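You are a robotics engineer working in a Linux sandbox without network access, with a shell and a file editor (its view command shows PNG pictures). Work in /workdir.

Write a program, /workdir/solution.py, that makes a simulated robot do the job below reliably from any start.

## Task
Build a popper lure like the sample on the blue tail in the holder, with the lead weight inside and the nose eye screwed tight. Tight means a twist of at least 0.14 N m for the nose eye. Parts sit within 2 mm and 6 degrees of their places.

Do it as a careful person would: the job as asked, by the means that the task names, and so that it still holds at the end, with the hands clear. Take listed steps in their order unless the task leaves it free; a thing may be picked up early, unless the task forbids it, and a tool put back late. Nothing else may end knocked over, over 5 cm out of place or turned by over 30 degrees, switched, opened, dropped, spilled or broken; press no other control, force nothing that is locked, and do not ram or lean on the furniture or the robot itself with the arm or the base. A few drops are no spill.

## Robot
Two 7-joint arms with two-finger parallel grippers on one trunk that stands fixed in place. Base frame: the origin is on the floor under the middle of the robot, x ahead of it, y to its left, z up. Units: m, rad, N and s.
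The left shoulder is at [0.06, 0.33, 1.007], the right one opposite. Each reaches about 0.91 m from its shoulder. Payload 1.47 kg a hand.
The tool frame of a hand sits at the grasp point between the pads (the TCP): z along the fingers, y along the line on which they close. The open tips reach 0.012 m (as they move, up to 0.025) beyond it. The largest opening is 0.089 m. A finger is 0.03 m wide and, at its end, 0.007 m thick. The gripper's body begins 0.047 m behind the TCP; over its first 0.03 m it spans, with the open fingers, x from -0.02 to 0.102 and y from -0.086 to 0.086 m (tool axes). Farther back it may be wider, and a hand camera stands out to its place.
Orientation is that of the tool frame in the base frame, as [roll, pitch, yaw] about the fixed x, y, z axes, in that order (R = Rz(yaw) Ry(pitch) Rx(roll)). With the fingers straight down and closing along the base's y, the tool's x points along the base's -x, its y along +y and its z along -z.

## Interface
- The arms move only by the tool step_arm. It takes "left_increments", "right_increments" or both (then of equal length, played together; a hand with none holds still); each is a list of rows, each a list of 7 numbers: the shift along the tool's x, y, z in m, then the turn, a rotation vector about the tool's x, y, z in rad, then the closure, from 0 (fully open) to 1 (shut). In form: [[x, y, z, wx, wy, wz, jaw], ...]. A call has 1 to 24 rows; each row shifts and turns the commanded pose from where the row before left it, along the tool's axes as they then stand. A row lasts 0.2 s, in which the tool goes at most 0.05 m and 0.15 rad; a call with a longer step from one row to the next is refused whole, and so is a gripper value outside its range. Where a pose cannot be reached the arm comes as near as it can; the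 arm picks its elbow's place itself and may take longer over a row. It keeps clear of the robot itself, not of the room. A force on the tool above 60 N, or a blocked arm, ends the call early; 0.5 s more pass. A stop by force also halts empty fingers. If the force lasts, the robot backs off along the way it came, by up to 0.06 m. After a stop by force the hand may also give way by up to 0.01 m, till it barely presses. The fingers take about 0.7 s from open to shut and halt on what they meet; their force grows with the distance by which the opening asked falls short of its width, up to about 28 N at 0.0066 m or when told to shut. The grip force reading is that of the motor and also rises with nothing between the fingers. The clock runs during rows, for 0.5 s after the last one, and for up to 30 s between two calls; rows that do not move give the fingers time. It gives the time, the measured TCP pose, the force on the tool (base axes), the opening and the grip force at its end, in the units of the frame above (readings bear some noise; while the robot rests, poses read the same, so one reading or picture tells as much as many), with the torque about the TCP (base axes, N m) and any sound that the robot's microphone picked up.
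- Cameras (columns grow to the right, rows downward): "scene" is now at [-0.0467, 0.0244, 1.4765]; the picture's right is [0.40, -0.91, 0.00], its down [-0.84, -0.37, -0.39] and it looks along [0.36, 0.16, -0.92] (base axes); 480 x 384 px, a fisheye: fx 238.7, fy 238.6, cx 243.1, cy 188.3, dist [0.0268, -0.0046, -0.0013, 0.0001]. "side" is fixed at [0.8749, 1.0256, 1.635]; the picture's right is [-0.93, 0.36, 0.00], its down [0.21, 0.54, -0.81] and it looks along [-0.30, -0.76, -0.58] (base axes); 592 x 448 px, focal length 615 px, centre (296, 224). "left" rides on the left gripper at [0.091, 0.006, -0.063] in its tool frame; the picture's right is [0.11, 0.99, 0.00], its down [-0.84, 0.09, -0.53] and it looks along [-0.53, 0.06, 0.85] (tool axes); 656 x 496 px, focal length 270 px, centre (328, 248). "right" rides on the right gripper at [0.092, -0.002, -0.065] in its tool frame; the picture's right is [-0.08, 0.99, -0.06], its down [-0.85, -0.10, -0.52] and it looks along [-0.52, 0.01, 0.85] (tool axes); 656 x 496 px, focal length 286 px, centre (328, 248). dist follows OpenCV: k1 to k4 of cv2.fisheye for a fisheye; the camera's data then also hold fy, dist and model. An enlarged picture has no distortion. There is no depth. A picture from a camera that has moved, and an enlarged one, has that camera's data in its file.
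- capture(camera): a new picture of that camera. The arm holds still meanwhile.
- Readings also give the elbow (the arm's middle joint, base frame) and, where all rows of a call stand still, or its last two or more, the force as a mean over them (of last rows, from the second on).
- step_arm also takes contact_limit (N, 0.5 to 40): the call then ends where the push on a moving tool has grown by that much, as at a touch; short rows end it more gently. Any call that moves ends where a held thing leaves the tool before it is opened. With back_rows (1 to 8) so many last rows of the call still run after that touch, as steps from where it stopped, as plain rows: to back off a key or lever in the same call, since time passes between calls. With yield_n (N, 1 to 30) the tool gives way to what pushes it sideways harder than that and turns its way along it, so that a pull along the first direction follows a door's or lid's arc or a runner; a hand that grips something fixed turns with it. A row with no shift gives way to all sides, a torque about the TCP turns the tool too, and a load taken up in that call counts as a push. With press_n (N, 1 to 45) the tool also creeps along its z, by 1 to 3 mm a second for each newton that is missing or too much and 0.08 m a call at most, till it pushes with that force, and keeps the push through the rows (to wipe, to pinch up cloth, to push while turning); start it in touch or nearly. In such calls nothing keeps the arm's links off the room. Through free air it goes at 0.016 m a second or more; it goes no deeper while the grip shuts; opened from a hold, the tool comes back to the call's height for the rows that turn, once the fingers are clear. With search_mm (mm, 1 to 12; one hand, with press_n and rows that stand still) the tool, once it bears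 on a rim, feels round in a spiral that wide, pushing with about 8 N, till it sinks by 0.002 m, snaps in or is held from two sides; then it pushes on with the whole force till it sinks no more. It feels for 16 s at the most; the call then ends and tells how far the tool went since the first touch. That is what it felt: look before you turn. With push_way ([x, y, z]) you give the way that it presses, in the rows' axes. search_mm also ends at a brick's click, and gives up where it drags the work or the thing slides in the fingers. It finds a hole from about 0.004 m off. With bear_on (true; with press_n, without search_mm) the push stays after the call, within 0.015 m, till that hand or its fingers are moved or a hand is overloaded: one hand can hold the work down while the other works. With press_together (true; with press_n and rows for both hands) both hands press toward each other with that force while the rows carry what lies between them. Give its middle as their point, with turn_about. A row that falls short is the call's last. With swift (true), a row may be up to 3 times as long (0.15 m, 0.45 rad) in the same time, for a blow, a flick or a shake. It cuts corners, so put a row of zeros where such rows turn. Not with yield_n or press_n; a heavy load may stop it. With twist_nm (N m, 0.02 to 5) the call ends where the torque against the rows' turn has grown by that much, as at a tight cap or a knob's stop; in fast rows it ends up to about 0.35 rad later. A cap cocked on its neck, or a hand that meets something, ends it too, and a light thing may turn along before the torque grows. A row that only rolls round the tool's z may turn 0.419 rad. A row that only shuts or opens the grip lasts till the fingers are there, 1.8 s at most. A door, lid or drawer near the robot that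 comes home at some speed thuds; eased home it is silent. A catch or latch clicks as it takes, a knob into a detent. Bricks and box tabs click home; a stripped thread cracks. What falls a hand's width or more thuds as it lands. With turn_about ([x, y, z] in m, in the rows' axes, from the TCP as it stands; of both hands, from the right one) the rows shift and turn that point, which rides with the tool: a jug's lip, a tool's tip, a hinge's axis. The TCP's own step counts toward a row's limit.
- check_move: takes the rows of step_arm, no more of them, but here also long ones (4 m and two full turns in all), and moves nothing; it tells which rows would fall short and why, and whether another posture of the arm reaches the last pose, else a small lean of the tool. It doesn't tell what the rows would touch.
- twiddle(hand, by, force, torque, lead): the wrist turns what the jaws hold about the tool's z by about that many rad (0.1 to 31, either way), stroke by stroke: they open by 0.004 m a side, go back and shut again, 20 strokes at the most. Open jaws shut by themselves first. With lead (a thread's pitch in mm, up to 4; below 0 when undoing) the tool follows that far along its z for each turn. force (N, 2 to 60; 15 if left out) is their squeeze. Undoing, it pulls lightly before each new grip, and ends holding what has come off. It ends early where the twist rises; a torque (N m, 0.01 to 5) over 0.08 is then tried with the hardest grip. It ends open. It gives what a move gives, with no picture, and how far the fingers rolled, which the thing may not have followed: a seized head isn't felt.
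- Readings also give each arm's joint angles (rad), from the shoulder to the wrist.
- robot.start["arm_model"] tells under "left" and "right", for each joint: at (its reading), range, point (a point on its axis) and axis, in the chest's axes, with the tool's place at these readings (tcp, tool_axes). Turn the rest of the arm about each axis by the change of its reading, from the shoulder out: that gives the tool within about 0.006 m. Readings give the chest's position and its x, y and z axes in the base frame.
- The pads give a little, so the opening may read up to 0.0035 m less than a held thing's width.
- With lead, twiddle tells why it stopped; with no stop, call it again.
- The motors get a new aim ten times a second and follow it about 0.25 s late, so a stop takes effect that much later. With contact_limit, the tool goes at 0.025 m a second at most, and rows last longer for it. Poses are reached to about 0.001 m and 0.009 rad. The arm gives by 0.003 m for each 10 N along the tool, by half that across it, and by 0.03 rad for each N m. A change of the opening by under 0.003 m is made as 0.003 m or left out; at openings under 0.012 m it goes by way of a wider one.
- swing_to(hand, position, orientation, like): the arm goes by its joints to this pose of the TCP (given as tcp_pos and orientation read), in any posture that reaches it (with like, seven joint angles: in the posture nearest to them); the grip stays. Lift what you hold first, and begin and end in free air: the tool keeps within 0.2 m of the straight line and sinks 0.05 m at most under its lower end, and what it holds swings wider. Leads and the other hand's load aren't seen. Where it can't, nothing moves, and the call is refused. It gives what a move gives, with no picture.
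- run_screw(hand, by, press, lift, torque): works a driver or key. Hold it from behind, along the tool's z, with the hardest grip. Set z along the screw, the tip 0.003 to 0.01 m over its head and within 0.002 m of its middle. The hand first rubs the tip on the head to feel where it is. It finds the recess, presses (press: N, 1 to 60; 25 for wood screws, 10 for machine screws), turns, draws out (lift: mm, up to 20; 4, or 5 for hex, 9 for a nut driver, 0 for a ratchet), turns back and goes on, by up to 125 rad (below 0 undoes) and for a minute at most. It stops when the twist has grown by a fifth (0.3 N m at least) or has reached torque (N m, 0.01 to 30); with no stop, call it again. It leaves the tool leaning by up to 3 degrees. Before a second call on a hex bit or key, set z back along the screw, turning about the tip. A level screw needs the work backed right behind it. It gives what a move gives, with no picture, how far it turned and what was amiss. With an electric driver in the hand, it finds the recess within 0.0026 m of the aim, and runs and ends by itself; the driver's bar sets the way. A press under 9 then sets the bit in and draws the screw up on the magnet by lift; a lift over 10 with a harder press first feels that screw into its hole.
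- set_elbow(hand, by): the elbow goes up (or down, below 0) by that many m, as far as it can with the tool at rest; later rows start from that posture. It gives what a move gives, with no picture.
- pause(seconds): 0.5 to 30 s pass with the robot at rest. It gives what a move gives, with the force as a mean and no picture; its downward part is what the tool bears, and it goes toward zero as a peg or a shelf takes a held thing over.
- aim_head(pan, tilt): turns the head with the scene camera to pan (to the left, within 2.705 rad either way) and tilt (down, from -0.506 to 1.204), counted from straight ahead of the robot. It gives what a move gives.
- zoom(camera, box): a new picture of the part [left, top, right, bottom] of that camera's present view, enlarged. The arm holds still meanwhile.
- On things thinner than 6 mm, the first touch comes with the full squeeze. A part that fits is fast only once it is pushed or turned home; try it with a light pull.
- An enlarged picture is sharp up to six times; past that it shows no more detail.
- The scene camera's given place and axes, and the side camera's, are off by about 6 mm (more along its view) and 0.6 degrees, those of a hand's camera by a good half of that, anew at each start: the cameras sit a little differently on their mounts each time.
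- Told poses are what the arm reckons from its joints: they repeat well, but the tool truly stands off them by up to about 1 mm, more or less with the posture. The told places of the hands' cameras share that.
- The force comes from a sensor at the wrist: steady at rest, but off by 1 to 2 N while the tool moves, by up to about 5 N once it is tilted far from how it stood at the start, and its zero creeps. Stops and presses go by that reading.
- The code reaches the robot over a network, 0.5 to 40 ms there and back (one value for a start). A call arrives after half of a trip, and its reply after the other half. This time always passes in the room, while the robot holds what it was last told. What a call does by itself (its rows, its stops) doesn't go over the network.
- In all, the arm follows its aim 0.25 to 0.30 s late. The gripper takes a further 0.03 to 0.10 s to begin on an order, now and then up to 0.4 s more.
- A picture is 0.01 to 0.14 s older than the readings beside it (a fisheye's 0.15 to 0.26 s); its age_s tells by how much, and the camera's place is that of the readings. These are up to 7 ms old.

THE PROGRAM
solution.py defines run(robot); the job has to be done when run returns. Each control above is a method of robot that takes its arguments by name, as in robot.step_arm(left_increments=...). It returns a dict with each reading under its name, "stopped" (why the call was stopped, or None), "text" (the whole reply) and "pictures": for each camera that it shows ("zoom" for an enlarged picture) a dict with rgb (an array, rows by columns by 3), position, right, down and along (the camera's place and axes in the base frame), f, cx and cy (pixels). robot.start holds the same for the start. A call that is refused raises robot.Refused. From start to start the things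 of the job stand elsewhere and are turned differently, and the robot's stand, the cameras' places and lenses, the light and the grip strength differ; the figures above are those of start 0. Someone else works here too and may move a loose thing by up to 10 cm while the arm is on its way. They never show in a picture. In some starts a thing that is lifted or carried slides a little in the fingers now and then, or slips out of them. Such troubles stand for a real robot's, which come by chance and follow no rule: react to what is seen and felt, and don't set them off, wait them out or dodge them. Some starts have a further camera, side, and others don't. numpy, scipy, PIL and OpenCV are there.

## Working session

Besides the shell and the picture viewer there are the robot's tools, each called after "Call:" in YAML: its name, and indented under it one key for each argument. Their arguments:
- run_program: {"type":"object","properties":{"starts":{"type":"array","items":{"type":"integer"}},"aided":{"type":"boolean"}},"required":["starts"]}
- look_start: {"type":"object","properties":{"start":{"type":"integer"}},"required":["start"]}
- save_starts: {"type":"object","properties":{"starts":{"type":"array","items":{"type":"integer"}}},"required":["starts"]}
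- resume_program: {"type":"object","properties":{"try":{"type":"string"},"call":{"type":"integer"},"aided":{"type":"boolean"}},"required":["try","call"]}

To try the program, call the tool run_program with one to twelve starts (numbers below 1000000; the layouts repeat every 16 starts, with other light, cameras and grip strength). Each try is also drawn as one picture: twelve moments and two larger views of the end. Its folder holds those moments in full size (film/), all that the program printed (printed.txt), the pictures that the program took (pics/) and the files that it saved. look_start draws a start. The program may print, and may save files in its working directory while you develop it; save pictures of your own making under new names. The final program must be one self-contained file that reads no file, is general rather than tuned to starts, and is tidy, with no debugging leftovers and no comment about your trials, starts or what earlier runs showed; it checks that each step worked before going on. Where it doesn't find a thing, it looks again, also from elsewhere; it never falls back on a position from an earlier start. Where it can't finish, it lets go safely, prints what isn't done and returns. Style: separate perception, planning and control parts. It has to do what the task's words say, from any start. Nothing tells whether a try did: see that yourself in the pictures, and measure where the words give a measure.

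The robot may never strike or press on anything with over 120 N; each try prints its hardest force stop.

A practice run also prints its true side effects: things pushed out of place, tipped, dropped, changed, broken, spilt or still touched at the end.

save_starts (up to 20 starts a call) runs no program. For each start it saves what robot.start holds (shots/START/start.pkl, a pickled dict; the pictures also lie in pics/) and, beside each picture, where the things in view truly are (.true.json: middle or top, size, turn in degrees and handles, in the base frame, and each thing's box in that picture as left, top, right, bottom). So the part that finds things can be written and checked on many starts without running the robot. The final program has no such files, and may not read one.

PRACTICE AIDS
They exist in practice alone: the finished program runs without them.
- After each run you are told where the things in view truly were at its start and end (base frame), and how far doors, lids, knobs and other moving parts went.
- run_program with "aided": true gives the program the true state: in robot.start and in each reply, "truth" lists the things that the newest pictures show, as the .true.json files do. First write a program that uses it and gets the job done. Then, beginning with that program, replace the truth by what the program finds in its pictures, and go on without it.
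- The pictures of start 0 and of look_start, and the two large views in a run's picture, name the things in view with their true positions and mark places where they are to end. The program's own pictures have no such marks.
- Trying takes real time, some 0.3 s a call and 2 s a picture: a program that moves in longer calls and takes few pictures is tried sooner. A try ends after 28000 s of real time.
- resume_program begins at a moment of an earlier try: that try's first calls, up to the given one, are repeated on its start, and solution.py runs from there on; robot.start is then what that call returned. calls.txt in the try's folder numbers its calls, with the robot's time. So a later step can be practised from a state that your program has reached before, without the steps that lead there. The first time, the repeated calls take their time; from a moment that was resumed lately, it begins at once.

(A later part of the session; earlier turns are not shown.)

```bash
cd /workdir && cat src/p0* src/p1* src/p4* src/p5*
```

```text
"""Builds the popper lure on the tail that stands in the holder."""

from contextlib import suppress
from copy import copy
from dataclasses import dataclass
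from itertools import islice, product
from operator import itemgetter

import cv2
import numpy as np
from scipy.optimize import least_squares
from scipy.spatial.transform import Rotation

MM = 0.001
DEG = np.pi / 180
UP = np.array([0.0, 0.0, 1.0])
AHEAD = np.array([1.0, 0.0, 0.0])
LEVEL = np.array([1.0, 1.0, 0.0])


# =============================================================================
# Geometry
# =============================================================================

def rotation(vector):
    return cv2.Rodrigues(np.asarray(vector, float))[0]


def rotation_vector(matrix):
    return Rotation.from_matrix(matrix).as_rotvec()


def tilted(yaw, tilt):
    return rotation(yaw * UP) @ rotation([tilt, 0, 0])


def unit(vector):
    return vector / (np.linalg.norm(vector, axis=-1, keepdims=True) + 1e-12)


def wrap(angle, period=2 * np.pi):
    return (angle + period / 2) % period - period / 2


def heading(vector):
    return np.arctan2(vector[1], vector[0])


def angle_between(a, b):
    return np.arctan2(np.linalg.norm(np.cross(a, b)), a @ b)


def shortest_turn(a, b):
    """The rotation vector that takes direction a to direction b."""
    return unit(np.cross(a, b)) * angle_between(a, b)


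class Pose:
    """A rigid placement: rotation matrix R and position p."""

    def __init__(self, p=(0, 0, 0), R=np.eye(3)):
        self.p = np.array(p, float)
        self.R = np.array(R, float)

    def __mul__(self, other):
        return Pose(self(other.p), self.R @ other.R)

    def __call__(self, points):
        return np.asarray(points) @ self.R.T + self.p

    def inverse(self):
        return Pose(-self.R.T @ self.p, self.R.T)

    def shifted(self, by):
        return Pose(self.p + by, self.R)

    def at_height(self, z):
        return Pose([self.p[0], self.p[1], z], self.R)

    def turned(self, vector, about):
        turn = rotation(vector)
        return Pose(about + turn @ (self.p - about), turn @ self.R)

    def spun(self, angle):
        """Turned about its own z axis."""
        return Pose(self.p, self.R @ rotation(angle * UP))

    @property
    def axis(self):
        return self.R[:, 2]

    @property
    def yaw(self):
        return heading(self.R[:, 0])


def stands(pose):
    return abs(pose.axis[2]) > 0.7


# =============================================================================
# Shapes of the things
# =============================================================================

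CLOUD_STEP = 4 * MM


def circle(radius, z, count):
    a = np.linspace(0, 2 * np.pi, count, endpoint=False)
    return np.c_[radius * np.cos(a), radius * np.sin(a), np.full(count, z)]


def box_corners(box):
    return np.stack(np.meshgrid(*box.T), axis=-1).reshape(-1, 3)


def box_cloud(box):
    ticks = [np.linspace(low, high, int((high - low) / (1.5 * CLOUD_STEP)) + 2) for low, high in box.T]
    points = np.stack(np.meshgrid(*ticks), axis=-1).reshape(-1, 3)
    return points[np.any((points == box[0]) | (points == box[1]), axis=1)]


class Lathe:
    """A solid of revolution, given by its section as (radius, height) corners in mm.

    `rims` lists the corners that show as circles, `flanks` the sides that show in silhouette.
    """

    CELL = 0.05 * MM

    def __init__(self, section, rims, flanks=(), place=Pose()):
        self.section = np.array(section, float) * MM
        self.rims, self.flanks, self.place = rims, flanks, place
        self.corner = np.array([0.0, self.section[:, 1].min() - MM])
        cells = np.round((self.section - self.corner) / self.CELL).astype(np.int32)
        solid = np.zeros(cells.max(0)[::-1] + 20, np.uint8)
        self.solid = cv2.erode(cv2.fillPoly(solid, [cells], 1), np.ones((5, 5))) > 0

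    def contains(self, points):
        local = self.place.inverse()(points)
        col = np.hypot(local[..., 0], local[..., 1]) / self.CELL
        row = (local[..., 2] - self.corner[1]) / self.CELL
        rows, cols = self.solid.shape
        return self.solid[np.clip(row, 0, rows - 1).astype(int), np.clip(col, 0, cols - 1).astype(int)]

    def cloud(self):
        """Points all over the surface."""
        for a, b in zip(self.section, np.roll(self.section, -1, 0)):
            for radius, z in np.linspace(a, b, int(np.linalg.norm(b - a) / CLOUD_STEP) + 1, endpoint=False):
                yield self.place(circle(radius, z, int(2 * np.pi * radius / CLOUD_STEP) // 4 * 4 + 4))

    def curves(self, eye):
        """Points and tangents of the curves that may show from `eye`."""
        eye = self.place.inverse()(eye)
        for radius, z in self.section[list(self.rims)]:
            points = circle(radius, z, int(24 + 2000 * radius))
            yield self.place(points), unit(np.cross(UP, points)) @ self.place.R.T
        for i in self.flanks:
            (r0, z0), (r1, z1) = self.section[i:i + 2]
            cosine = (r0 + (r1 - r0) / (z1 - z0) * (eye[2] - z0)) / (np.hypot(*eye[:2]) + 1e-9)
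            if abs(cosine) > 0.95:
                continue
            for a in heading(eye) + np.array([-1, 1]) * np.arccos(cosine):
                low = np.array([r0 * np.cos(a), r0 * np.sin(a), z0])
                run = np.array([r1 * np.cos(a), r1 * np.sin(a), z1]) - low
                count = int(np.linalg.norm(np.cross(run, unit(eye - low))) / (1.2 * MM))
                along = (np.arange(count)[:, None] + 0.5) / max(count, 1)
                yield self.place(low + along * run), np.tile(self.place.R @ unit(run), (count, 1))


class Shape:
    """A thing made of solids of revolution."""

    RAY = np.geomspace(0.3 * MM, 110 * MM, 36)[:, None]

    def __init__(self, *lathes):
        self.lathes = lathes
        self.cloud = np.concatenate([points for lathe in lathes for points in lathe.cloud()])

    def hides(self, points, eye):
        rays = points[:, None] + unit(eye - points)[:, None] * self.RAY
        return np.any([lathe.contains(rays).any(1) for lathe in self.lathes], axis=0)

    def outline(self, eye):
        """Points and tangents of the edges that show from `eye`, in the thing's frame."""
        curves = [curve for lathe in self.lathes for curve in lathe.curves(eye)]
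        points, tangents = (np.concatenate(column) for column in zip(*curves))
        seen = ~self.hides(points, eye)
        return points[seen], tangents[seen]


def ring(radius, tube, place):
    """A ring of ten-sided wire."""
    a = np.arange(10) * np.pi / 5
    return Lathe(np.c_[radius + tube * np.cos(a), tube * np.sin(a)], [1, 2, 3, 4, 6, 7, 8, 9], place=place)


def bead(radius, height):
    """A bevelled cylinder with a countersunk bore."""
    lower = [(2.5, 1.5), (4, 0), (radius - 1, 0), (radius, 1)]
    return Lathe(lower + [(r, height - z) for r, z in lower[::-1]], range(8), [3])


def painted_eye(side):
    place = Pose([0, side * 21 * MM, PAINTED_EYE_HEIGHT], rotation([-side * np.pi / 2, 0, 0]))
    return Lathe([(0, -1), (6, -1), (6, 0.5), (5, 1.3), (3, 1.3), (0, 1.3)], [2, 4], place=place)


def disc(radius, place=Pose()):
    return Lathe([(0, -1), (radius - 0.5, -1), (radius, 0), (0, 0)], [2], place=place)


@dataclass(frozen=True, eq=False)
class Part:
    """A loose part. Its frame has z along the wire, from the face that goes down."""

    name: str
    shape: Shape
    width: float            # between the fingers
    height: float
    seat: float             # height of its place over the top of the tail
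    let_go: float           # height at which it is let go on the wire
    tilts: tuple            # of its axis, in degrees, in each way that it can rest; the usual one first
    grip: float             # height of the point that is taken between the pads
    overlap: float          # how far below that point the pads may reach
    lean: float = 25        # the best lean of the tool, in degrees
    period: float = 0       # the turn about the wire after which it looks the same; 0 if it is round

    @property
    def middle(self):
        return self.height / 2 * UP

    @property
    def opening(self):
        return self.width + 12 * MM

    def resting(self, axes, spot):
        """Its pose when it lies on a spot of the table with these axes."""
        return Pose(spot - axes @ self.middle, axes).at_height(spot[2] - (self.shape.cloud @ axes[2]).min())


WIRE_LENGTH = 100 * MM
TAIL_HEIGHT = 73 * MM
SAMPLE_HEIGHT = 29.5 * MM
PAINTED_EYE_HEIGHT = 28 * MM
RING_THICKNESS = 4.4 * MM
THREAD_PITCH = 0.7 * MM
HOLDER_BOX = np.array([[-37, -25, -73], [37, 25, -37]]) * MM
SAMPLE_BOARD = np.array([[-41, -30, -80], [25, -24, 137]]) * MM

HOOK_RING = ring(4.05, 1.1, Pose([25.5 * MM, 0, 4 * MM]))
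BODY_BARREL = Lathe([(7.5, 0), (17.5, 0), (19.8, 22.5), (21, 45), (2.5, 45), (2.5, 10), (7.5, 10)],
                    [0, 1, 3, 4], [1, 2])
HEAD_CUP = Lathe([(2.5, 0), (21, 0), (21.5, 25), (22.5, 48), (20.5, 48), (15, 42), (9, 39), (2.5, 38)],
                 [0, 1, 3, 4, 7], [1, 2])
NOSE_NUT = Lathe([(0, 0), (2.3, 0), (6.2, 0), (7, 0.8), (5.5, 11), (2.5, 13), (0, 13)], [1, 2, 3, 4], [3])
NOSE_RING = ring(9, 2.2, Pose([0, 0, 21.8 * MM], rotation([np.pi / 2, 0, 0])))
TAIL_CONE = Lathe([(0, -37), (12.5, -37), (17.5, 0), (8.3, 0), (7.5, -1), (7.5, -11), (0, -11)], [2, 3])

WEIGHT = Part("lead weight", Shape(bead(7, 20)), 14 * MM, 20 * MM, seat=-11 * MM, let_go=-3 * MM,
              tilts=(0, 90), grip=16 * MM, overlap=8 * MM, lean=38)
BODY = Part("white body", Shape(BODY_BARREL), 42 * MM, 45 * MM, seat=0, let_go=2 * MM,
            tilts=(0, 87, 180), grip=45 * MM, overlap=15 * MM)
COLLAR = Part("hook collar", Shape(bead(21.2, 8), HOOK_RING), 42.4 * MM, 8 * MM, seat=45 * MM, let_go=49 * MM,
              tilts=(0,), grip=4.5 * MM, overlap=4.5 * MM, lean=15, period=2 * np.pi)
HEAD = Part("red head", Shape(HEAD_CUP), 45 * MM, 48 * MM, seat=53 * MM, let_go=55 * MM,
            tilts=(0, 88, 180), grip=48 * MM, overlap=17 * MM, period=np.pi)
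NOSE = Part("nose eye", Shape(NOSE_NUT, NOSE_RING), 22.4 * MM, 33 * MM, seat=91.5 * MM, let_go=95.5 * MM,
            tilts=(100, 0), grip=21.8 * MM, overlap=8 * MM, lean=0, period=np.pi)
PARTS = (WEIGHT, BODY, COLLAR, HEAD, NOSE)

TAIL = Shape(TAIL_CONE)
TAIL_RIM = Shape(disc(17.5))
TAIL_AND_SCREWS = Shape(TAIL_CONE, *[disc(3.5, Pose([x * MM, 0, -37.6 * MM])) for x in (-27, 27)])
WIRE = Shape(Lathe([(0, -100), (2, -100), (2, -12), (2, -2), (1, 0), (0, 0)], [3, 4], [2]))
WIRE_END = Shape(disc(1))
WEIGHT_TOP = Shape(Lathe([(2.5, 11), (7, 11), (7, 19), (6, 20), (4, 20), (2.5, 18.5)], [2, 3, 4], [1]))
NOSE_TOP = Shape(NOSE_RING)
COLLAR_DISC = Shape(bead(21.2, 8))
PAINTED_HEAD = Shape(HEAD_CUP, painted_eye(1), painted_eye(-1))
SAMPLE = Shape(Lathe([(0, -55), (7, -55), (13.5, -27), (17.5, 0), (19.8, 22.5), (21, 45), (21, 53), (22.5, 101),
                      (0, 101)], [1, 3, 5, 6, 7], [1, 2, 3, 4, 6]))
SAMPLE_CLOUD = np.concatenate([SAMPLE.cloud, box_cloud(SAMPLE_BOARD), NOSE.shape.cloud - 0.088 * UP,
                               *[part.shape.cloud + part.seat * UP for part in (COLLAR, NOSE)]])

FULL_OPENING = 0.089
CAMERA_PLACE = np.array([0.091, 0, -0.064])
PAD_HALF_WIDTH = 16 * MM
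PAD_CORNER = 4 * MM
PALM_BOXES = np.array([[[-26, -53, -90], [26, 53, -47]],
                       [[-38, -53, -280], [38, 53, -90]],
                       [[-56, -17, -127], [-30, 17, -78]],
                       [[66, -25, -107], [113, 25, -58]],
                       [[30, -12, -132], [80, 12, -85]]]) * MM


def fingertip(width):
    """How far the fingertips reach beyond the TCP at this opening."""
    return np.sqrt(0.0547 ** 2 - (0.035 - (FULL_OPENING - width) / 2) ** 2) - 0.030


def finger_boxes(width):
    """Boxes round the fingers, as pairs of corners in the tool's frame."""
    boxes = np.array([[[-16, 0, -40], [16, 7, 0]],
                      [[-9, 7, -45], [9, 14, -8]],
                      [[-14, 0, -58], [14, 28, -40]],
                      [[-14, 0, -100], [14, 53, -58]]]) * MM + [0, width / 2, fingertip(width)]
    boxes[..., 1] = np.minimum(boxes[..., 1], 0.087)
    return np.sort(np.r_[boxes, boxes * [1, -1, 1]], axis=1)


# =============================================================================
# Planning
# =============================================================================

class Kinematics:
    """The postures of one arm, with the elbow up and tucked in."""

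    ELBOW_OUT = 0.045
    WRIST_ACROSS = 0.15
    LEAST_AGILITY = 0.042
    LEAST_WRIST_BEND = 0.3

    def __init__(self, model, chest):
        self.at = np.array(model["at"])
        self.low, self.high = np.array(model["range"]).T
        self.points = chest(model["point"])
        self.axes = unit(np.array(model["axis"])) @ chest.R.T
        self.tool = chest * Pose(model["tcp"], Rotation.from_matrix(np.array(model["tool_axes"]).T).as_matrix())
        self.shoulder = self.points[0]
        self.outward = np.sign(self.shoulder[1])

    def forward(self, joints):
        """The tool's pose, and a point and the direction of each joint's axis."""
        R, p = np.eye(3), np.zeros(3)
        points, axes = np.empty((7, 3)), np.empty((7, 3))
        for i, turn in enumerate(self.axes * (joints - self.at)[:, None]):
            points[i], axes[i] = R @ self.points[i] + p, R @ self.axes[i]
            R = R @ rotation(turn)
            p = points[i] - R @ self.points[i]
        return Pose(p, R) * self.tool, points, axes

    def bearing(self, point):
        return heading(point - self.shoulder)

    def twist(self, tool):
        """The tool's turn about the vertical, from where its camera is on the side away from the shoulder."""
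        return wrap(azimuth_of(tool) - self.bearing(tool.p))

    def sweep(self, start, goal, step):
        """Poses that lead to a goal, with the wrist turning the way round that its joints allow."""
        ends = [np.r_[tool.p, self.bearing(tool.p) + self.twist(tool), lean_of(tool)] for tool in (start, goal)]
        change = ends[1] - ends[0]
        count = int(max(np.linalg.norm(change[:3]), 0.3 * np.linalg.norm(change[3:])) / step) + 2
        return [Pose(x[:3], tool_axes(*x[3:])) for x in np.linspace(*ends, count)[1:-1]] + [goal]

    def spare_reach(self, pose):
        """Roughly how much farther the wrist could be from the shoulder."""
        flange = pose.p - 0.247 * pose.axis - self.shoulder
        along = flange @ pose.axis
        return 0.632 - np.hypot(along, np.linalg.norm(flange - along * pose.axis) - 0.076)

    def follow(self, pose, joints, free=np.ones(7)):
        """The posture for a pose that grows out of `joints`, or None."""
        joints = np.array(joints, float)
        for _ in range(40):
            tool, points, axes = self.forward(joints)
            error = np.r_[pose.p - tool.p, 0.3 * cv2.Rodrigues(pose.R @ tool.R.T)[0].ravel()]
            if np.linalg.norm(error) < 2e-4:
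                return joints
            jacobian = np.c_[np.cross(axes, tool.p - points), 0.3 * axes].T * free
< truncated lines 372-381 >
...c_[np.cross(axes, tool.p - points), 0.3 * axes], compute_uv=False)[-1]
        elbow, wrist = points[3], points[5:]
        forearm = np.r_[np.linspace(elbow, wrist[0], 8), wrist[1:]]
        return (agility > self.LEAST_AGILITY and joints[5] > self.LEAST_WRIST_BEND
                and (elbow - self.shoulder)[1] * self.outward < self.ELBOW_OUT
                and min(wrist[:, 1] * self.outward) > -self.WRIST_ACROSS and np.all(forearm[:, 2] > floor(forearm)))

    def posture(self, pose):
        """An easy posture for a pose, or None."""
        if self.spare_reach(pose) < 0:
            return None
        for swivel in (0.0, 0.35, -0.35):
            seed = np.array([self.axes[0, 2] * self.bearing(pose.p - 0.2 * pose.axis), 0.2, swivel, 1.5, 0, 1.0, 0])
            seed[6] = heading(self.forward(seed)[0].R.T @ pose.R[:, 0]) * self.axes[0, 2]
            joints = self.follow(pose, seed, np.array([1, 1, 0, 1, 1, 1, 1]))
            if joints is not None and self.is_easy(wrap(joints)):
                return wrap(joints)
        return None

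    def can_follow(self, path, floor):
        """Whether the arm can take up the first pose and go straight on through the others."""
        joints = self.posture(path[0])
        for pose in along_path(path, 0.05, 0.25):
            if not self.is_easy(joints, floor):
                return False
            joints = self.follow(pose, joints)
        return self.is_easy(joints, floor)


def along_path(path, shift, turn, about=(0, 0, 0)):
    """Steps no longer than `shift` and `turn`, in which the tool's point `about` goes straight from pose to pose."""
    steps = []
    for start, goal in zip(path, path[1:]):
        swing, run = rotation_vector(goal.R @ start.R.T), goal(about) - start(about)
        count = np.ceil(max(np.linalg.norm(goal.p - start.p) / shift, np.linalg.norm(swing) / turn) - 0.01)
        steps += [start.turned(k / count * swing, start(about)).shifted(k / count * run) for k in np.arange(count) + 1]
    return steps


def tool_axes(azimuth, lean):
    """Fingers down, then swung by `lean` toward `azimuth`, which is also the camera's side."""
    return rotation(azimuth * UP) @ rotation([0, -lean, 0]) @ np.diag([1.0, -1.0, -1.0])


def azimuth_of(tool):
    return heading(tool.R[:, 1]) + np.pi / 2


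def lean_of(tool):
    return np.arctan2(tool.R[2, 0], -tool.R[2, 2])


def pinch(point, azimuth, lean, width, overlap):
    """The tool's pose that has a point well between the pads, while they reach `overlap` below it."""
    sine, cosine = abs(np.sin(lean)), np.cos(lean)
    inset = max((overlap - PAD_CORNER) / (sine + cosine), PAD_CORNER * (1 - 2 * sine))
    across = (inset + PAD_CORNER - PAD_HALF_WIDTH) * (1 if lean >= 0 else -1)
    along = fingertip(width) - PAD_CORNER - (overlap - PAD_CORNER - inset * sine) / cosine
    axes = tool_axes(azimuth, lean)
    return Pose(point - axes @ [across, 0, along], axes)


def rest_pose(arm):
    return Pose(arm.shoulder + [0.34, -0.01 * arm.outward, 0.12], tool_axes(0, 30 * DEG))


def first_viewpoints(arm):
    """Poses from which the hand's camera looks down on what stands before the robot."""
    return [Pose(arm.shoulder + [ahead, -inward * arm.outward, 0.1], tool_axes(0, 35 * DEG))
            for ahead, inward in ((0.46, 0.33), (0.46, 0.45), (0.46, 0.18), (0.36, 0.33))]


def gripper_boxes(opening):
    return np.r_[finger_boxes(opening), PALM_BOXES + np.array([[-4 * MM], [4 * MM]])]


def farthest(tool, boxes, direction):
    """How far boxes on the tool reach in a direction."""
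    return tool.p @ direction + np.max(boxes * (direction @ tool.R), axis=1).sum(1).max()


def gap(tool, boxes, cloud):
    """The least distance between boxes on the tool and some points."""
    local = tool.inverse()(cloud)[:, None]
    outside = np.maximum(np.abs(local - boxes.mean(1)) - np.ptp(boxes, axis=1) / 2, 0)
    return np.sqrt(np.einsum("ijk,ijk->ij", outside, outside).min())


def pads_close_freely(tool, part, pose):
    """Whether nothing that sticks out of the part is in the way of the pads."""
    boxes = finger_boxes(part.width + MM) + np.outer([-1, 1], [4, 0, 4]) * MM
    return gap(tool, boxes, pose(part.shape.cloud)) > 0


@dataclass
class Transfer:
    """A way to take a part from where it rests to the wire, or to a better spot on the table."""

    arm: Kinematics
    part: Part
    source: Pose
    goal: Pose
    grip: Pose      # the tool in the part's frame
    to_wire: bool


class Planner:
    """Chooses grasps, paths and viewpoints. The arms are listed with the one at work first."""

    CLEAR_HEIGHT = 0.045    # of the gripper's lowest point over the wire's tip
    TRAVEL_HEIGHT = 0.07
    TRAVEL_LEAN = 35 * DEG
    WRIST_HEIGHT = 0.075    # over what is under it
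    WORK_DEPTH = 0.14       # of the free part of the bench behind the holder
    LEAST_ROOM = 2.5 * MM
    AMPLE_ROOM = 12 * MM
    CARRY_ROOM = 15 * MM

    def __init__(self, bench, arms):
        self.bench, self.arms = bench, arms

    def raised(self, tool, height):
        return tool.shifted(max(self.bench.tip[2] + height + farthest(tool, gripper_boxes(0.03), -UP), 0) * UP)

    def approach(self, arm, tool):
        """The way down to a pose: from one fit for travel, by one straight over it."""
        over = self.raised(tool, self.CLEAR_HEIGHT)
        axes = tool_axes(azimuth_of(tool), np.clip(lean_of(tool), -self.TRAVEL_LEAN, self.TRAVEL_LEAN))
        high = self.raised(Pose(over.p, axes), self.TRAVEL_HEIGHT)
        back = unit((arm.shoulder - high([0, 0, -0.25])) * LEVEL)
        return [high.shifted(1.2 * max(0.015 - arm.spare_reach(high), 0) * back), over, tool]

    def can_follow(self, arm, *tools):
        """Whether the arm can come down to the first pose, go through the others and rise again."""
        path = self.approach(arm, tools[0]) + list(tools[1:-1])
        path += self.approach(arm, tools[-1])[::-1] if len(tools) > 1 else []
        return min(map(arm.spare_reach, path)) > 0 and arm.can_follow(path, self.forearm_floor)

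    def forearm_floor(self, points):
        over_wire = np.linalg.norm((points - self.bench.tip) * LEVEL, axis=1) < self.WRIST_HEIGHT
        return np.where(over_wire, self.bench.tip[2], self.bench.table) + self.WRIST_HEIGHT

    def stand_off(self, transfer):
        """The tool's pose to which a part is carried: beside the wire's tip, or just over its spot."""
        tool = transfer.goal * transfer.grip
        if not transfer.to_wire:
            return tool.shifted(self.CARRY_ROOM * UP)
        aside = (transfer.part.width / 2 + 10 * MM) * unit(np.cross(tool.R[:, 1], UP))
        return tool.shifted(self.bench.tip + aside + 18 * MM * UP - transfer.goal.p)

    def carry(self, transfer):
        """The tool's way from the grasp to the stand-off, no higher than the things between them call for."""
        held = transfer.grip.inverse()(transfer.part.shape.cloud)
        boxes = np.r_[gripper_boxes(transfer.part.width), [[held.min(0), held.max(0)]]]
        cloud = np.concatenate(self.bench.clouds(but=transfer.part))

        def is_clear(tool):
            return -farthest(tool, boxes, -UP) > self.bench.tip[2] + self.CARRY_ROOM or (
                -farthest(tool, PALM_BOXES, -UP) > self.bench.table + self.WRIST_HEIGHT
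                and self.overreach(tool, boxes) == 0 and gap(tool, boxes, cloud) > self.CARRY_ROOM)

        path, goal = [transfer.source * transfer.grip], self.stand_off(transfer)
        height = path[0].p[2] + self.CARRY_ROOM
        for tool in transfer.arm.sweep(path[0], goal.at_height(path[0].p[2]), 0.025):
            while not is_clear(tool.at_height(height)):
                height += 10 * MM
            path += [path[-1].at_height(height), tool.at_height(height)]
        return path + [goal]

    def can_carry(self, transfer):
        tool = transfer.goal * transfer.grip
        return self.can_follow(transfer.arm, tool) and self.can_follow(transfer.arm, *self.carry(transfer), tool)

    def overreach(self, tool, boxes):
        """How far boxes on the tool reach in among the things at the back of the bench."""
        return max(farthest(tool, boxes, AHEAD) - self.bench.tail.p[0] - self.WORK_DEPTH, 0)

    def crowding(self, tool, opening, cloud):
        """A cost for the nearness of things as the tool comes down; infinite if it might touch one."""
        boxes = gripper_boxes(opening)
        if -farthest(tool, PALM_BOXES, -UP) < self.bench.table + 8 * MM:
            return np.inf
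        room = self.AMPLE_ROOM
        for rise in (0, 0.03, 0.08):
            room = min(room, gap(tool.shifted(rise * UP), boxes, cloud))
            if room < self.LEAST_ROOM:
                return np.inf
        return 4 * (1 - room / self.AMPLE_ROOM) + self.overreach(tool, boxes) / 0.02

    def grasps(self, part, pose):
        """Arms and tool poses that can take a resting part, the best first."""
        point = pose(part.grip * UP)
        square, skews = heading(pose.axis), (0, -15, 15, -30, 30) if part is NOSE else (0,)
        if stands(pose):
            point[2] = self.bench.table + part.grip
            square, skews = pose.yaw + np.pi / 2, (0,) if part is NOSE else range(0, 180, 15)
        overlap = min(part.overlap, point[2] - self.bench.table - 0.6 * MM)
        cloud, options = np.concatenate(self.bench.clouds(but=part)), []
        for side, skew, lean in product((0, 180), skews, (-45, -25, 0, 10, 25, 38, 50)):
            tool = pinch(point, square + (side + skew) * DEG, lean * DEG, part.width, overlap)
            if pads_close_freely(tool, part, pose):
                cost = self.crowding(tool, part.opening, cloud)
                cost += (abs(lean - part.lean) + 2 * abs(skew) * (part is NOSE)) / 30
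                options += [(cost + self.effort(arm, tool), arm, tool) for arm in self.arms if cost < np.inf]
        return ((arm, tool) for _, arm, tool in sorted(options, key=itemgetter(0)) if self.can_follow(arm, tool))

    def effort(self, arm, tool):
        """A cost for a change of arms, a twisted wrist and a reach across the robot."""
        return self.arms.index(arm) + abs(arm.twist(tool)) / 2 + max(-tool.p[1] * arm.outward, 0) / 0.1

    def to_wire(self, part, pose):
        """A transfer that takes a resting part to the wire in one go, or None."""
        cloud = np.concatenate(self.bench.clouds(but=part))
        goals = [self.bench.tail.shifted(part.let_go * UP).spun(angle) for angle in np.arange(0, 360, 15) * DEG]
        for arm, tool in islice(self.grasps(part, pose), 30):
            grip = pose.inverse() * tool
            for goal in sorted(goals, key=lambda goal: self.effort(arm, goal * grip)) if grip.R[2, 2] < 0.4 else ():
                transfer = Transfer(arm, part, pose, goal, grip, to_wire=True)
                if self.crowding(goal * grip, part.width + MM, cloud) < np.inf and self.can_carry(transfer):
                    return transfer
        return None

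    def free_spots(self, part):
        """Spots on the table among those where parts have lain, the roomiest first."""
        cloud = np.concatenate(self.bench.clouds(but=part))
        spots = [self.bench.on_table((a + b) / 2) for a, b in product(self.bench.bare_spots, repeat=2)]
        rooms = [(np.linalg.norm((cloud - spot) * LEVEL, axis=1).min(), Pose(spot)) for spot in spots]
        return [pose.p for pose in distinct([room for room in rooms if room[0] > 0.04], 4)]

    def to_better_spot(self, part, pose):
        """Moves and turns a part so that it can go on the wire. One that is upside down is laid on its side."""
        upside_down = pose.axis[2] < -0.7
        cloud, spots = np.concatenate(self.bench.clouds(but=part)), self.free_spots(part)
        for arm, tool in islice(self.grasps(part, pose), 40):
            grip = pose.inverse() * tool
            axes = rotation(-np.pi / 2 * upside_down * tool.R[:, 1]) @ pose.R
            goals = [part.resting(rotation(angle * UP) @ axes, spot)
                     for spot in spots for angle in np.arange(0, 360, 30) * DEG]
            for goal in goals:
                transfer = Transfer(arm, part, pose, goal, grip, to_wire=False)
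                if (self.crowding(goal * grip, part.opening, cloud) < 1
                        and self.can_carry(transfer) and self.to_wire(part, goal)):
                    return transfer
        return None

    def transfer(self, part):
        pose = self.bench.loose[part]
        return self.to_wire(part, pose) or self.to_better_spot(part, pose)

    def stroke(self, part, pose, angle):
        """An arm and a tool pose from which it can turn a part on the wire by an angle, or None."""
        point = np.append(self.bench.tip[:2], pose.p[2] + part.grip)
        stances = sorted(product((36, 42, 30, 48), range(-75, 76, 15)), key=lambda s: 2 * abs(s[0] - 36) + abs(s[1]))
        for arm, (lean, offset) in product(self.arms, stances):
            middle = arm.bearing(point) + offset * DEG
            tools = [pinch(point, middle + share * angle, lean * DEG, part.width, part.overlap)
                     for share in np.linspace(-0.5, 0.5, 5)]
            if pads_close_freely(tools[0], part, Pose(point - part.grip * UP).spun(pose.yaw)):
                if self.can_follow(arm, *tools):
                    return arm, tools[0]
        return None

    def reachable(self, tools):
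        return (tool for tool in tools if self.can_follow(self.arms[0], tool))

    def wire_viewpoints(self):
        """Poses from which the hand's camera sees both ends of the wire, from different sides."""
        tip = self.bench.tip
        for offset, lean, place in ((0, 25, (0, 0, 50)), (-45, 38, (0, 0, 55)), (0, 40, (120, 0, 90)),
                                    (45, 38, (0, 0, 55)), (35, 60, (20, 0, 80)), (-35, 60, (20, 0, 80)),
                                    (-20, 35, (60, 0, 60)), (20, 35, (60, 0, 60))):
            axes = tool_axes(self.arms[0].bearing(tip) + offset * DEG, lean * DEG)
            yield from self.reachable(self.approach(self.arms[0], Pose(tip - axes @ place * MM, axes))[1:2])

    def table_viewpoints(self):
        """Poses from which the hand's camera looks down on the table round the holder."""
        return self.reachable(Pose(self.bench.tip + [back, aside, 0.13], tool_axes(0, 35 * DEG))
                              for back, aside in ((-0.13, 0.05), (-0.13, -0.1), (-0.13, 0.22), (-0.03, 0.05)))

    def side_viewpoints(self):
        """Poses from which the hand's camera sees the lure from the robot's side."""
        tip, cloud = self.bench.tip, np.concatenate(self.bench.clouds())
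        for lean, azimuth in product((72, 80, 64), np.array([0, -20, 20, -40, 40]) * DEG):
            camera = Pose(tip + rotation(azimuth * UP) @ [-0.145, 0, 0.07], tool_axes(azimuth, lean * DEG))
            tool = camera * Pose(-CAMERA_PLACE)
            if self.crowding(tool, FULL_OPENING, cloud) < 1:
                yield from self.reachable([tool])
```

```bash
cd /workdir && cat src/p6* src/p7*
```

```text
# =============================================================================
# Control
# =============================================================================

OUT_OF_REACH = "out of reach"


class Setback(Exception):
    """A step did not work."""


class Link:
    """The robot and its latest readings."""

    def __init__(self, robot):
        self.robot = robot
        self.readings = dict(robot.start)
        self.last_control = None

    def call(self, control, **arguments):
        try:
            reply = getattr(self.robot, control)(**arguments)
        except self.robot.Refused as refusal:
            raise Setback(f"{control} was refused: {refusal}") from refusal
        self.readings.update(reply)
        self.last_control = control
        return reply


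class Hand:
    """One arm with its gripper and camera."""

    ROW_TIME = 0.2
    MOST_ROWS = 24

    def __init__(self, link, side):
        self.link, self.side = link, side
        start = link.readings
        chest = Pose(start["chest position"], np.array(start["chest axes"]).T)
        self.arm = Kinematics(start["arm_model"][side], chest)
        self.opening = FULL_OPENING
        self.mount = Pose()
        self.wire_tip = None    # as this arm reckons it
        self.first_view = View(start["pictures"][side])
        self.first_pose = self.aim = self.pose

    def reading(self, name):
        return np.array(self.link.readings[f"{self.side}_{name}"])

    @property
    def pose(self):
        return Pose(self.reading("tcp_pos"), Rotation.from_euler("xyz", self.reading("orientation")).as_matrix())

    @property
    def width(self):
        return float(self.reading("gripper_width"))

    def play(self, poses, **stops):
        """Goes through the poses, one a row. Returns why it ended early, or None."""
        rows = []
        for pose in poses:
            step = self.aim.inverse() * pose
            row = np.r_[step.p, rotation_vector(step.R), 1 - self.opening / FULL_OPENING].round(4)
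            self.aim = self.aim * Pose(row[:3], rotation(row[3:6]))
            rows.append(row.tolist())
        reply = self.link.call("step_arm", **{f"{self.side}_increments": rows}, **stops)
        stopped = reply["stopped"] or (OUT_OF_REACH if OUT_OF_REACH in reply["text"] else None)
        if stopped or "press_n" in stops:
            self.aim = self.pose
        return stopped

    def move(self, *goals, speed=0.2, spin=0.7, about=(0, 0, 0), **stops):
        """Takes the tool's point `about` straight from goal to goal. Returns why it ended early, or None."""
        poses = along_path([self.aim, *goals], speed * self.ROW_TIME, spin * self.ROW_TIME, about)
        for first in range(0, len(poses), self.MOST_ROWS):
            stopped = self.play(poses[first:first + self.MOST_ROWS], **stops)
            if stopped:
                return stopped
        return None

    def check_arrival(self, goal, stopped):
        miss = goal.inverse() * self.pose
        if np.linalg.norm(miss.p) > 5 * MM or np.linalg.norm(rotation_vector(miss.R)) > 5 * DEG:
            raise Setback(f"the {self.side} hand did not get to its place ({stopped})")

    def go(self, *goals, **manner):
        """Moves where nothing should be in the way."""
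        self.check_arrival(goals[-1], self.move(*goals, **manner))

    def lower(self, goal, force, speed=0.025):
        """Moves down till the goal or a touch. Returns by how much it fell short."""
        stopped = self.move(goal, speed=speed, contact_limit=force)
        return self.pose.p[2] - goal.p[2] if stopped else 0.0

    def swing(self, goal):
        """Takes up the planned posture for a pose, unless the arm has it already."""
        joints = self.arm.posture(goal)
        if joints is None or np.abs(joints - self.reading("joint angles")).max() < 0.2:
            return
        with suppress(Setback):
            reply = self.link.call("swing_to", hand=self.side, position=goal.p.tolist(), like=joints.tolist(),
                                   orientation=Rotation.from_matrix(goal.R).as_euler("xyz").tolist())
            self.aim = self.pose if reply["stopped"] else goal

    def cross(self, goal):
        """Goes to a pose through free air, and there tucks the elbow in again."""
        stopped = self.move(*self.arm.sweep(self.aim, goal, 0.04))
        if stopped in (None, OUT_OF_REACH):
            self.swing(goal)
        self.check_arrival(goal, stopped)

    def set_opening(self, opening):
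        self.opening = float(np.clip(opening, 0, FULL_OPENING))
        self.play([self.aim] * 2)

    def holds(self, part):
        return 0.8 * part.width < self.width < part.width + 3 * MM

    def twist(self, axis):
        """The torque on the tool about the vertical through a point."""
        return (self.reading("ft_torque") + np.cross(self.pose.p - axis, self.reading("contact_force")))[2]

    def steady(self):
        if self.link.last_control in ("step_arm", "swing_to"):
            self.link.call("pause", seconds=0.5)

    def as_view(self, picture):
        return View(picture, self.mount).without(self.pose(box_corners(box)) for box in finger_boxes(self.width))

    def look(self):
        self.steady()
        return self.as_view(self.link.call("capture", camera=self.side)["pictures"][self.side])

    def look_at(self, point, size):
        """An enlarged picture that shows `size` metres round the point."""
        self.steady()
        lens, point = self.first_view, (self.first_pose * self.pose.inverse())(point)
        point = (lens.told * (lens.told * self.mount).inverse())(point)
        half = np.clip(size * lens.pixels_per_metre(point) / lens.size[1], 1 / 6, 1) * lens.size / 2
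        middle = np.clip(lens.project(point), half, lens.size - half)
        box = np.r_[middle - half, middle + half].astype(int).tolist()
        return self.as_view(self.link.call("zoom", camera=self.side, box=box)["pictures"]["zoom"])


class Job:
    """The steps of the job. One hand works at a time while the other rests."""

    ATTEMPTS = 6
    HOVER = 55 * MM
    NUDGES = np.array([[0, 0, 0], [0, 0, 0], *circle(1.5, 0, 6)]) * MM
    STROKE = 90 * DEG
    MOST_STROKES = 50
    DRAG = 1.5 * DEG        # by which screwing turns the parts under the nose eye
    TIGHT = 0.19            # N m; what is asked, and a margin for the sensor

    def __init__(self, robot):
        link = Link(robot)
        self.hands = [Hand(link, side) for side in ("right", "left")]
        self.bench = None
        self.load = None
        self.surveys = 0
        self.to_do = list(PARTS)

    @property
    def hand(self):
        return self.hands[0]

    @property
    def planner(self):
        return Planner(self.bench, [hand.arm for hand in self.hands])

    def build(self):
        for hand in reversed(self.hands):
            hand.swing(rest_pose(hand.arm))
            hand.cross(rest_pose(hand.arm))
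        self.bench = Bench(self.find_tail())
        self.calibrate()
        self.change_hands()
        self.calibrate()
        while self.to_do:
            self.mount(self.to_do[0])
            self.to_do.pop(0)

    def mount(self, part):
        for _ in range(self.ATTEMPTS):
            try:
                if part not in self.bench.threaded:
                    self.fetch(part)
                return self.screw_on() if part is NOSE else self.align(part)
            except Setback as setback:
                print(f"Setback with the {part.name}: {setback}.")
                self.let_go()
                self.bench.loose.clear()
        raise Setback(f"the {part.name} could not be mounted")

    def withdraw(self):
        if self.bench:
            self.let_go()
        self.hand.cross(rest_pose(self.hand.arm))

    # Getting about

    def change_hands(self):
        self.withdraw()
        self.hands.reverse()

    def use(self, arm):
        """Puts an arm to work."""
        if arm is not self.hand.arm:
            self.change_hands()
            self.bench.note_tip(self.hand.wire_tip)

    def rise(self):
        high, over, _ = self.planner.approach(self.hand.arm, self.hand.aim)
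        self.hand.go(over)
        self.hand.move(high)

    def travel(self, tool, opening):
        """Goes up, across and down to a pose."""
        self.rise()
        high, over, _ = self.planner.approach(self.hand.arm, tool)
        self.hand.cross(high)
        self.hand.opening = opening
        self.hand.go(over, tool)

    def let_go(self):
        """Puts back what the hand carries, and takes the hand up clear of all things."""
        if self.load and self.hand.holds(self.load.part):
            self.load.goal, self.load.to_wire = self.load.source, False
            with suppress(Setback):
                self.travel(self.planner.stand_off(self.load), 0)
                self.put_down()
        self.load = None
        if self.hand.opening == 0:
            self.hand.set_opening(max(self.hand.width + 12 * MM, NOSE.opening))
        self.rise()

    # Looking

    def find_tail(self):
        for tool in first_viewpoints(self.hand.arm):
            self.hand.cross(tool)
            for guess in tail_guesses(self.hand.look()):
                tail = confirm_tail(self.hand.look_at(guess.p, 0.1), guess)
                if tail:
                    return tail
        raise Setback("the blue tail was not found")

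    def sight_wire(self, tool):
        self.travel(tool, FULL_OPENING)
        tail = self.bench.tail
        return sight_wire(self.hand.look_at(tail.p, 0.085), self.hand.look_at(self.bench.tip, 0.05), tail)

    def calibrate(self):
        """Looks at the wire from several sides, to learn the camera's mount and the holder's pose."""
        sightings = list(islice(filter(None, map(self.sight_wire, self.planner.wire_viewpoints())), 5))
        if len(sightings) < 3:
            raise Setback("the wire was not seen well enough")
        tail = self.bench.tail
        self.hand.mount, self.hand.wire_tip = solve_mount(sightings, tail)
        self.bench.tail = tail.spun(wrap(holder_yaw(sightings) - tail.yaw, np.pi))
        self.bench.note_tip(self.hand.wire_tip)

    def survey(self):
        """Looks over the table, from place after place, till all loose parts are found."""
        bench, tools = self.bench, list(self.planner.table_viewpoints())
        for _ in tools:
            self.travel(tools[self.surveys % len(tools)], FULL_OPENING)
            self.surveys += 1
            view = self.hand.look()
            bench.note_sample(find_sample(view, bench.tail))
            tiles = [self.hand.look_at(bench.on_table(view.camera.p) + [ahead, aside, 0], 0.25)
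                     for ahead, aside in product((-0.02, 0.17), (-0.135, 0.135))]
            for least_match in (SURE_MATCH, GOOD_MATCH):
                for part in bench.missing():
                    self.search(part, [tile.without(bench.clouds()) for tile in tiles], least_match)
            if not bench.missing():
                return

    def search(self, part, tiles, least_match):
        """Has a close look at each likely place of a part."""
        match, pose = 0, None
        for guess in (guess for tilt in part.tilts for guess in part_guesses(tiles, part, tilt, self.bench.table)):
            view = self.hand.look_at(guess(part.middle), 0.1).without(self.bench.clouds())
            match, pose = best([(match, pose), identify(view, part, guess(part.middle), self.bench.table)])
            if match > SURE_MATCH:
                break
        if match > least_match:
            self.bench.note_loose(part, pose)

    def inspect(self, part):
        """The pose of a part that should be on the wire."""
        place = self.bench.place(part)
        for tool in islice(self.planner.side_viewpoints(), 3):
            self.travel(tool, FULL_OPENING)
            view = self.hand.look_at(place(part.middle) + 5 * MM * UP, 0.04 + part.width)
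            match, pose = find_threaded(view, part, place)
            if match > FAIR_MATCH:
                return pose
        self.bench.threaded.remove(part)
        raise Setback("it is not to be seen")

    def check_load(self):
        """Sees how the part sits in the fingers, and where the wire's tip is beside it."""
        hand, load = self.hand, self.load
        if not hand.holds(load.part):
            raise Setback("it slipped out of the fingers")
        expected = hand.pose * load.grip.inverse()
        view = hand.look_at(expected(load.part.middle), 0.035 + load.part.width)
        match, pose = find_held(view, load.part, expected, hand.pose.R[:, 1])
        if match > FAIR_MATCH:
            load.grip = pose.inverse() * hand.pose
        support, tip = find_tip(hand.look_at(self.bench.tip, 0.03), self.bench.tip)
        return tip if support > 0.6 else self.bench.tip

    # Handling

    def fetch(self, part):
        """Brings a part onto the wire, by way of a better spot on the table if need be."""
        if part not in self.bench.loose:
            self.survey()
        if part not in self.bench.loose:
            return self.bench.threaded.append(part)     # the wire is the last place left to look at
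        for _ in range(3):
            transfer = self.planner.transfer(part)
            if transfer is None:
                break
            self.use(transfer.arm)
            self.pick(transfer)
            self.hand.go(*self.planner.carry(transfer)[1:])
            if transfer.to_wire:
                return self.thread()
            self.put_down()
        raise Setback("no grip on it leads to the wire")

    def pick(self, transfer):
        hand, part = self.hand, transfer.part
        expected = self.bench.resting(part, transfer.source)
        self.travel((expected * transfer.grip).shifted(self.HOVER * UP), part.opening)
        view = hand.look_at(expected(part.middle), 0.04 + part.width)
        match, transfer.source = find_resting(view, part, expected, 8 * MM)
        if match < FAIR_MATCH:
            raise Setback("it is no longer where it was")
        grasp = transfer.source * transfer.grip
        hand.go(grasp.shifted(self.HOVER * UP))
        if hand.lower(grasp, force=4) > 2.5 * MM:
            raise Setback("the fingers met something on their way down")
        hand.set_opening(0)
        if not hand.holds(part):
            raise Setback("the fingers did not get hold of it")
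        transfer.grip = transfer.source.inverse() * hand.pose
        self.load = transfer
        del self.bench.loose[part]

    def put_down(self):
        part = self.load.part
        pose = self.bench.resting(part, self.load.goal)
        self.hand.lower(pose * self.load.grip, force=4)
        self.release()
        self.bench.note_loose(part, pose)

    def release(self):
        self.hand.set_opening(self.load.part.opening)
        self.load = None

    def thread(self):
        """Lowers the held part over the wire. Where it meets the tip, it looks again and tries beside that."""
        hand, load, part = self.hand, self.load, self.load.part
        depth = min(WIRE_LENGTH - part.let_go, 16 * MM)
        for nudge in self.NUDGES:
            entry = Pose(self.check_load() + nudge, load.goal.R) * load.grip
            beside = self.planner.stand_off(load)
            hand.go(beside, entry.shifted(12 * MM * UP), speed=0.08)
            if hand.lower(entry.shifted(-depth * UP), force=3, speed=0.012) < 2.2 * MM or not hand.holds(part):
                break
            hand.go(entry.shifted(18 * MM * UP), beside, speed=0.08)
        else:
            raise Setback("it would not go over the wire")
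        if hand.holds(part) and part is not NOSE:
            hand.lower(entry.shifted((part.let_go - WIRE_LENGTH) * UP), force=8)
        self.release()
        self.bench.threaded.append(part)

    def reach_to_turn(self, part, pose, angle):
        """Goes over a part on the wire. Returns the tool's pose from which it can turn it by an angle."""
        stroke = self.planner.stroke(part, pose, angle)
        if stroke is None:
            raise Setback("neither arm can turn it")
        arm, tool = stroke
        seen = self.bench.tip
        self.use(arm)
        tool = tool.shifted(self.bench.tip - seen)
        self.travel(tool.shifted(self.HOVER * UP), part.opening)
        return tool

    def align(self, part):
        """Sees that a part sits in its place, and turns it to face as on the sample."""
        for slack in (2, 2, 2.5, 3, 4):
            pose, place = self.inspect(part), self.bench.place(part)
            angle = wrap(place.yaw + self.DRAG - pose.yaw, part.period) if part.period else 0
            excess = pose.p[2] - place.p[2]
            if abs(angle) < slack * DEG and excess < 3 * MM:
                return
            angle = np.clip(angle, -self.STROKE, self.STROKE)
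            tool, axis = self.reach_to_turn(part, pose, angle), self.bench.tip
            self.hand.lower(tool, force=4)
            self.hand.set_opening(0)
            turned = tool.turned(angle * UP, axis)
            self.hand.go(tool.shifted(2 * MM * UP), turned.shifted(2 * MM * UP), about=tool.inverse()(axis), spin=0.5)
            self.hand.lower(turned.shifted(-excess * UP), force=4)
            self.hand.set_opening(part.opening)
        raise Setback("it does not stay in its place")

    def screw_on(self):
        """Screws the nose eye down by quarter turns till it is tight."""
        pose = self.inspect(NOSE)
        excess = pose.p[2] - self.bench.place(NOSE).p[2]
        start = self.reach_to_turn(NOSE, pose, -self.STROKE)
        hand, axis = self.hand, self.bench.tip
        about = start.inverse()(axis)
        yaw, seating = pose.yaw, False
        for count in range(self.MOST_STROKES):
            sunk = start.shifted(-min(count * THREAD_PITCH / 4, excess) * UP)
            first = wrap(start.yaw - yaw - 37 * DEG, self.STROKE) + 37 * DEG
            arc = [sunk.turned(-angle * UP, axis) for angle in np.linspace(first, self.STROKE, 16)]
            if count:
                hand.go(hand.aim.shifted(5 * MM * UP), arc[0].shifted(5 * MM * UP), arc[0], about=about)
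            else:
                hand.go(arc[0].shifted(30 * MM * UP), about=about)
                hand.lower(arc[0], force=4)
            twist, checked = self.stroke(arc, about, gently=seating)
            if twist > self.TIGHT:
                break
            yaw, seating = hand.pose.yaw, checked or twist > self.TIGHT / 3
        else:
            raise Setback("it does not come tight")
        if self.inspect(NOSE).p[2] - self.bench.place(NOSE).p[2] > 2.5 * MM:
            raise Setback("it is tight but not down on the head")

    def stroke(self, arc, about, gently):
        """Grips the ring, turns it along the arc and lets go. Returns the last twist, and whether it was checked."""
        hand, axis = self.hand, self.bench.tip
        idle, checked = hand.twist(axis), False
        hand.set_opening(0)
        if hand.width < RING_THICKNESS / 3:
            raise Setback("the fingers missed its ring")
        if gently:
            for tool in arc[1:]:
                hand.go(tool, about=about)
                if hand.twist(axis) - idle > 1.2 * self.TIGHT:
                    break
        else:
            checked = bool(hand.move(arc[-1], about=about, spin=0.5, twist_nm=0.15))
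        loaded = hand.twist(axis)
        hand.set_opening(NOSE.opening)
        return loaded - hand.twist(axis), checked


def run(robot):
    job = Job(robot)
    for step in (job.build, job.withdraw):
        try:
            step()
        except Setback as setback:
            print(f"Stopped: {setback}.")
    if job.to_do:
        print("Not mounted:", ", ".join(part.name for part in job.to_do))
    else:
        print("The lure is built and its nose eye is tight.")
```

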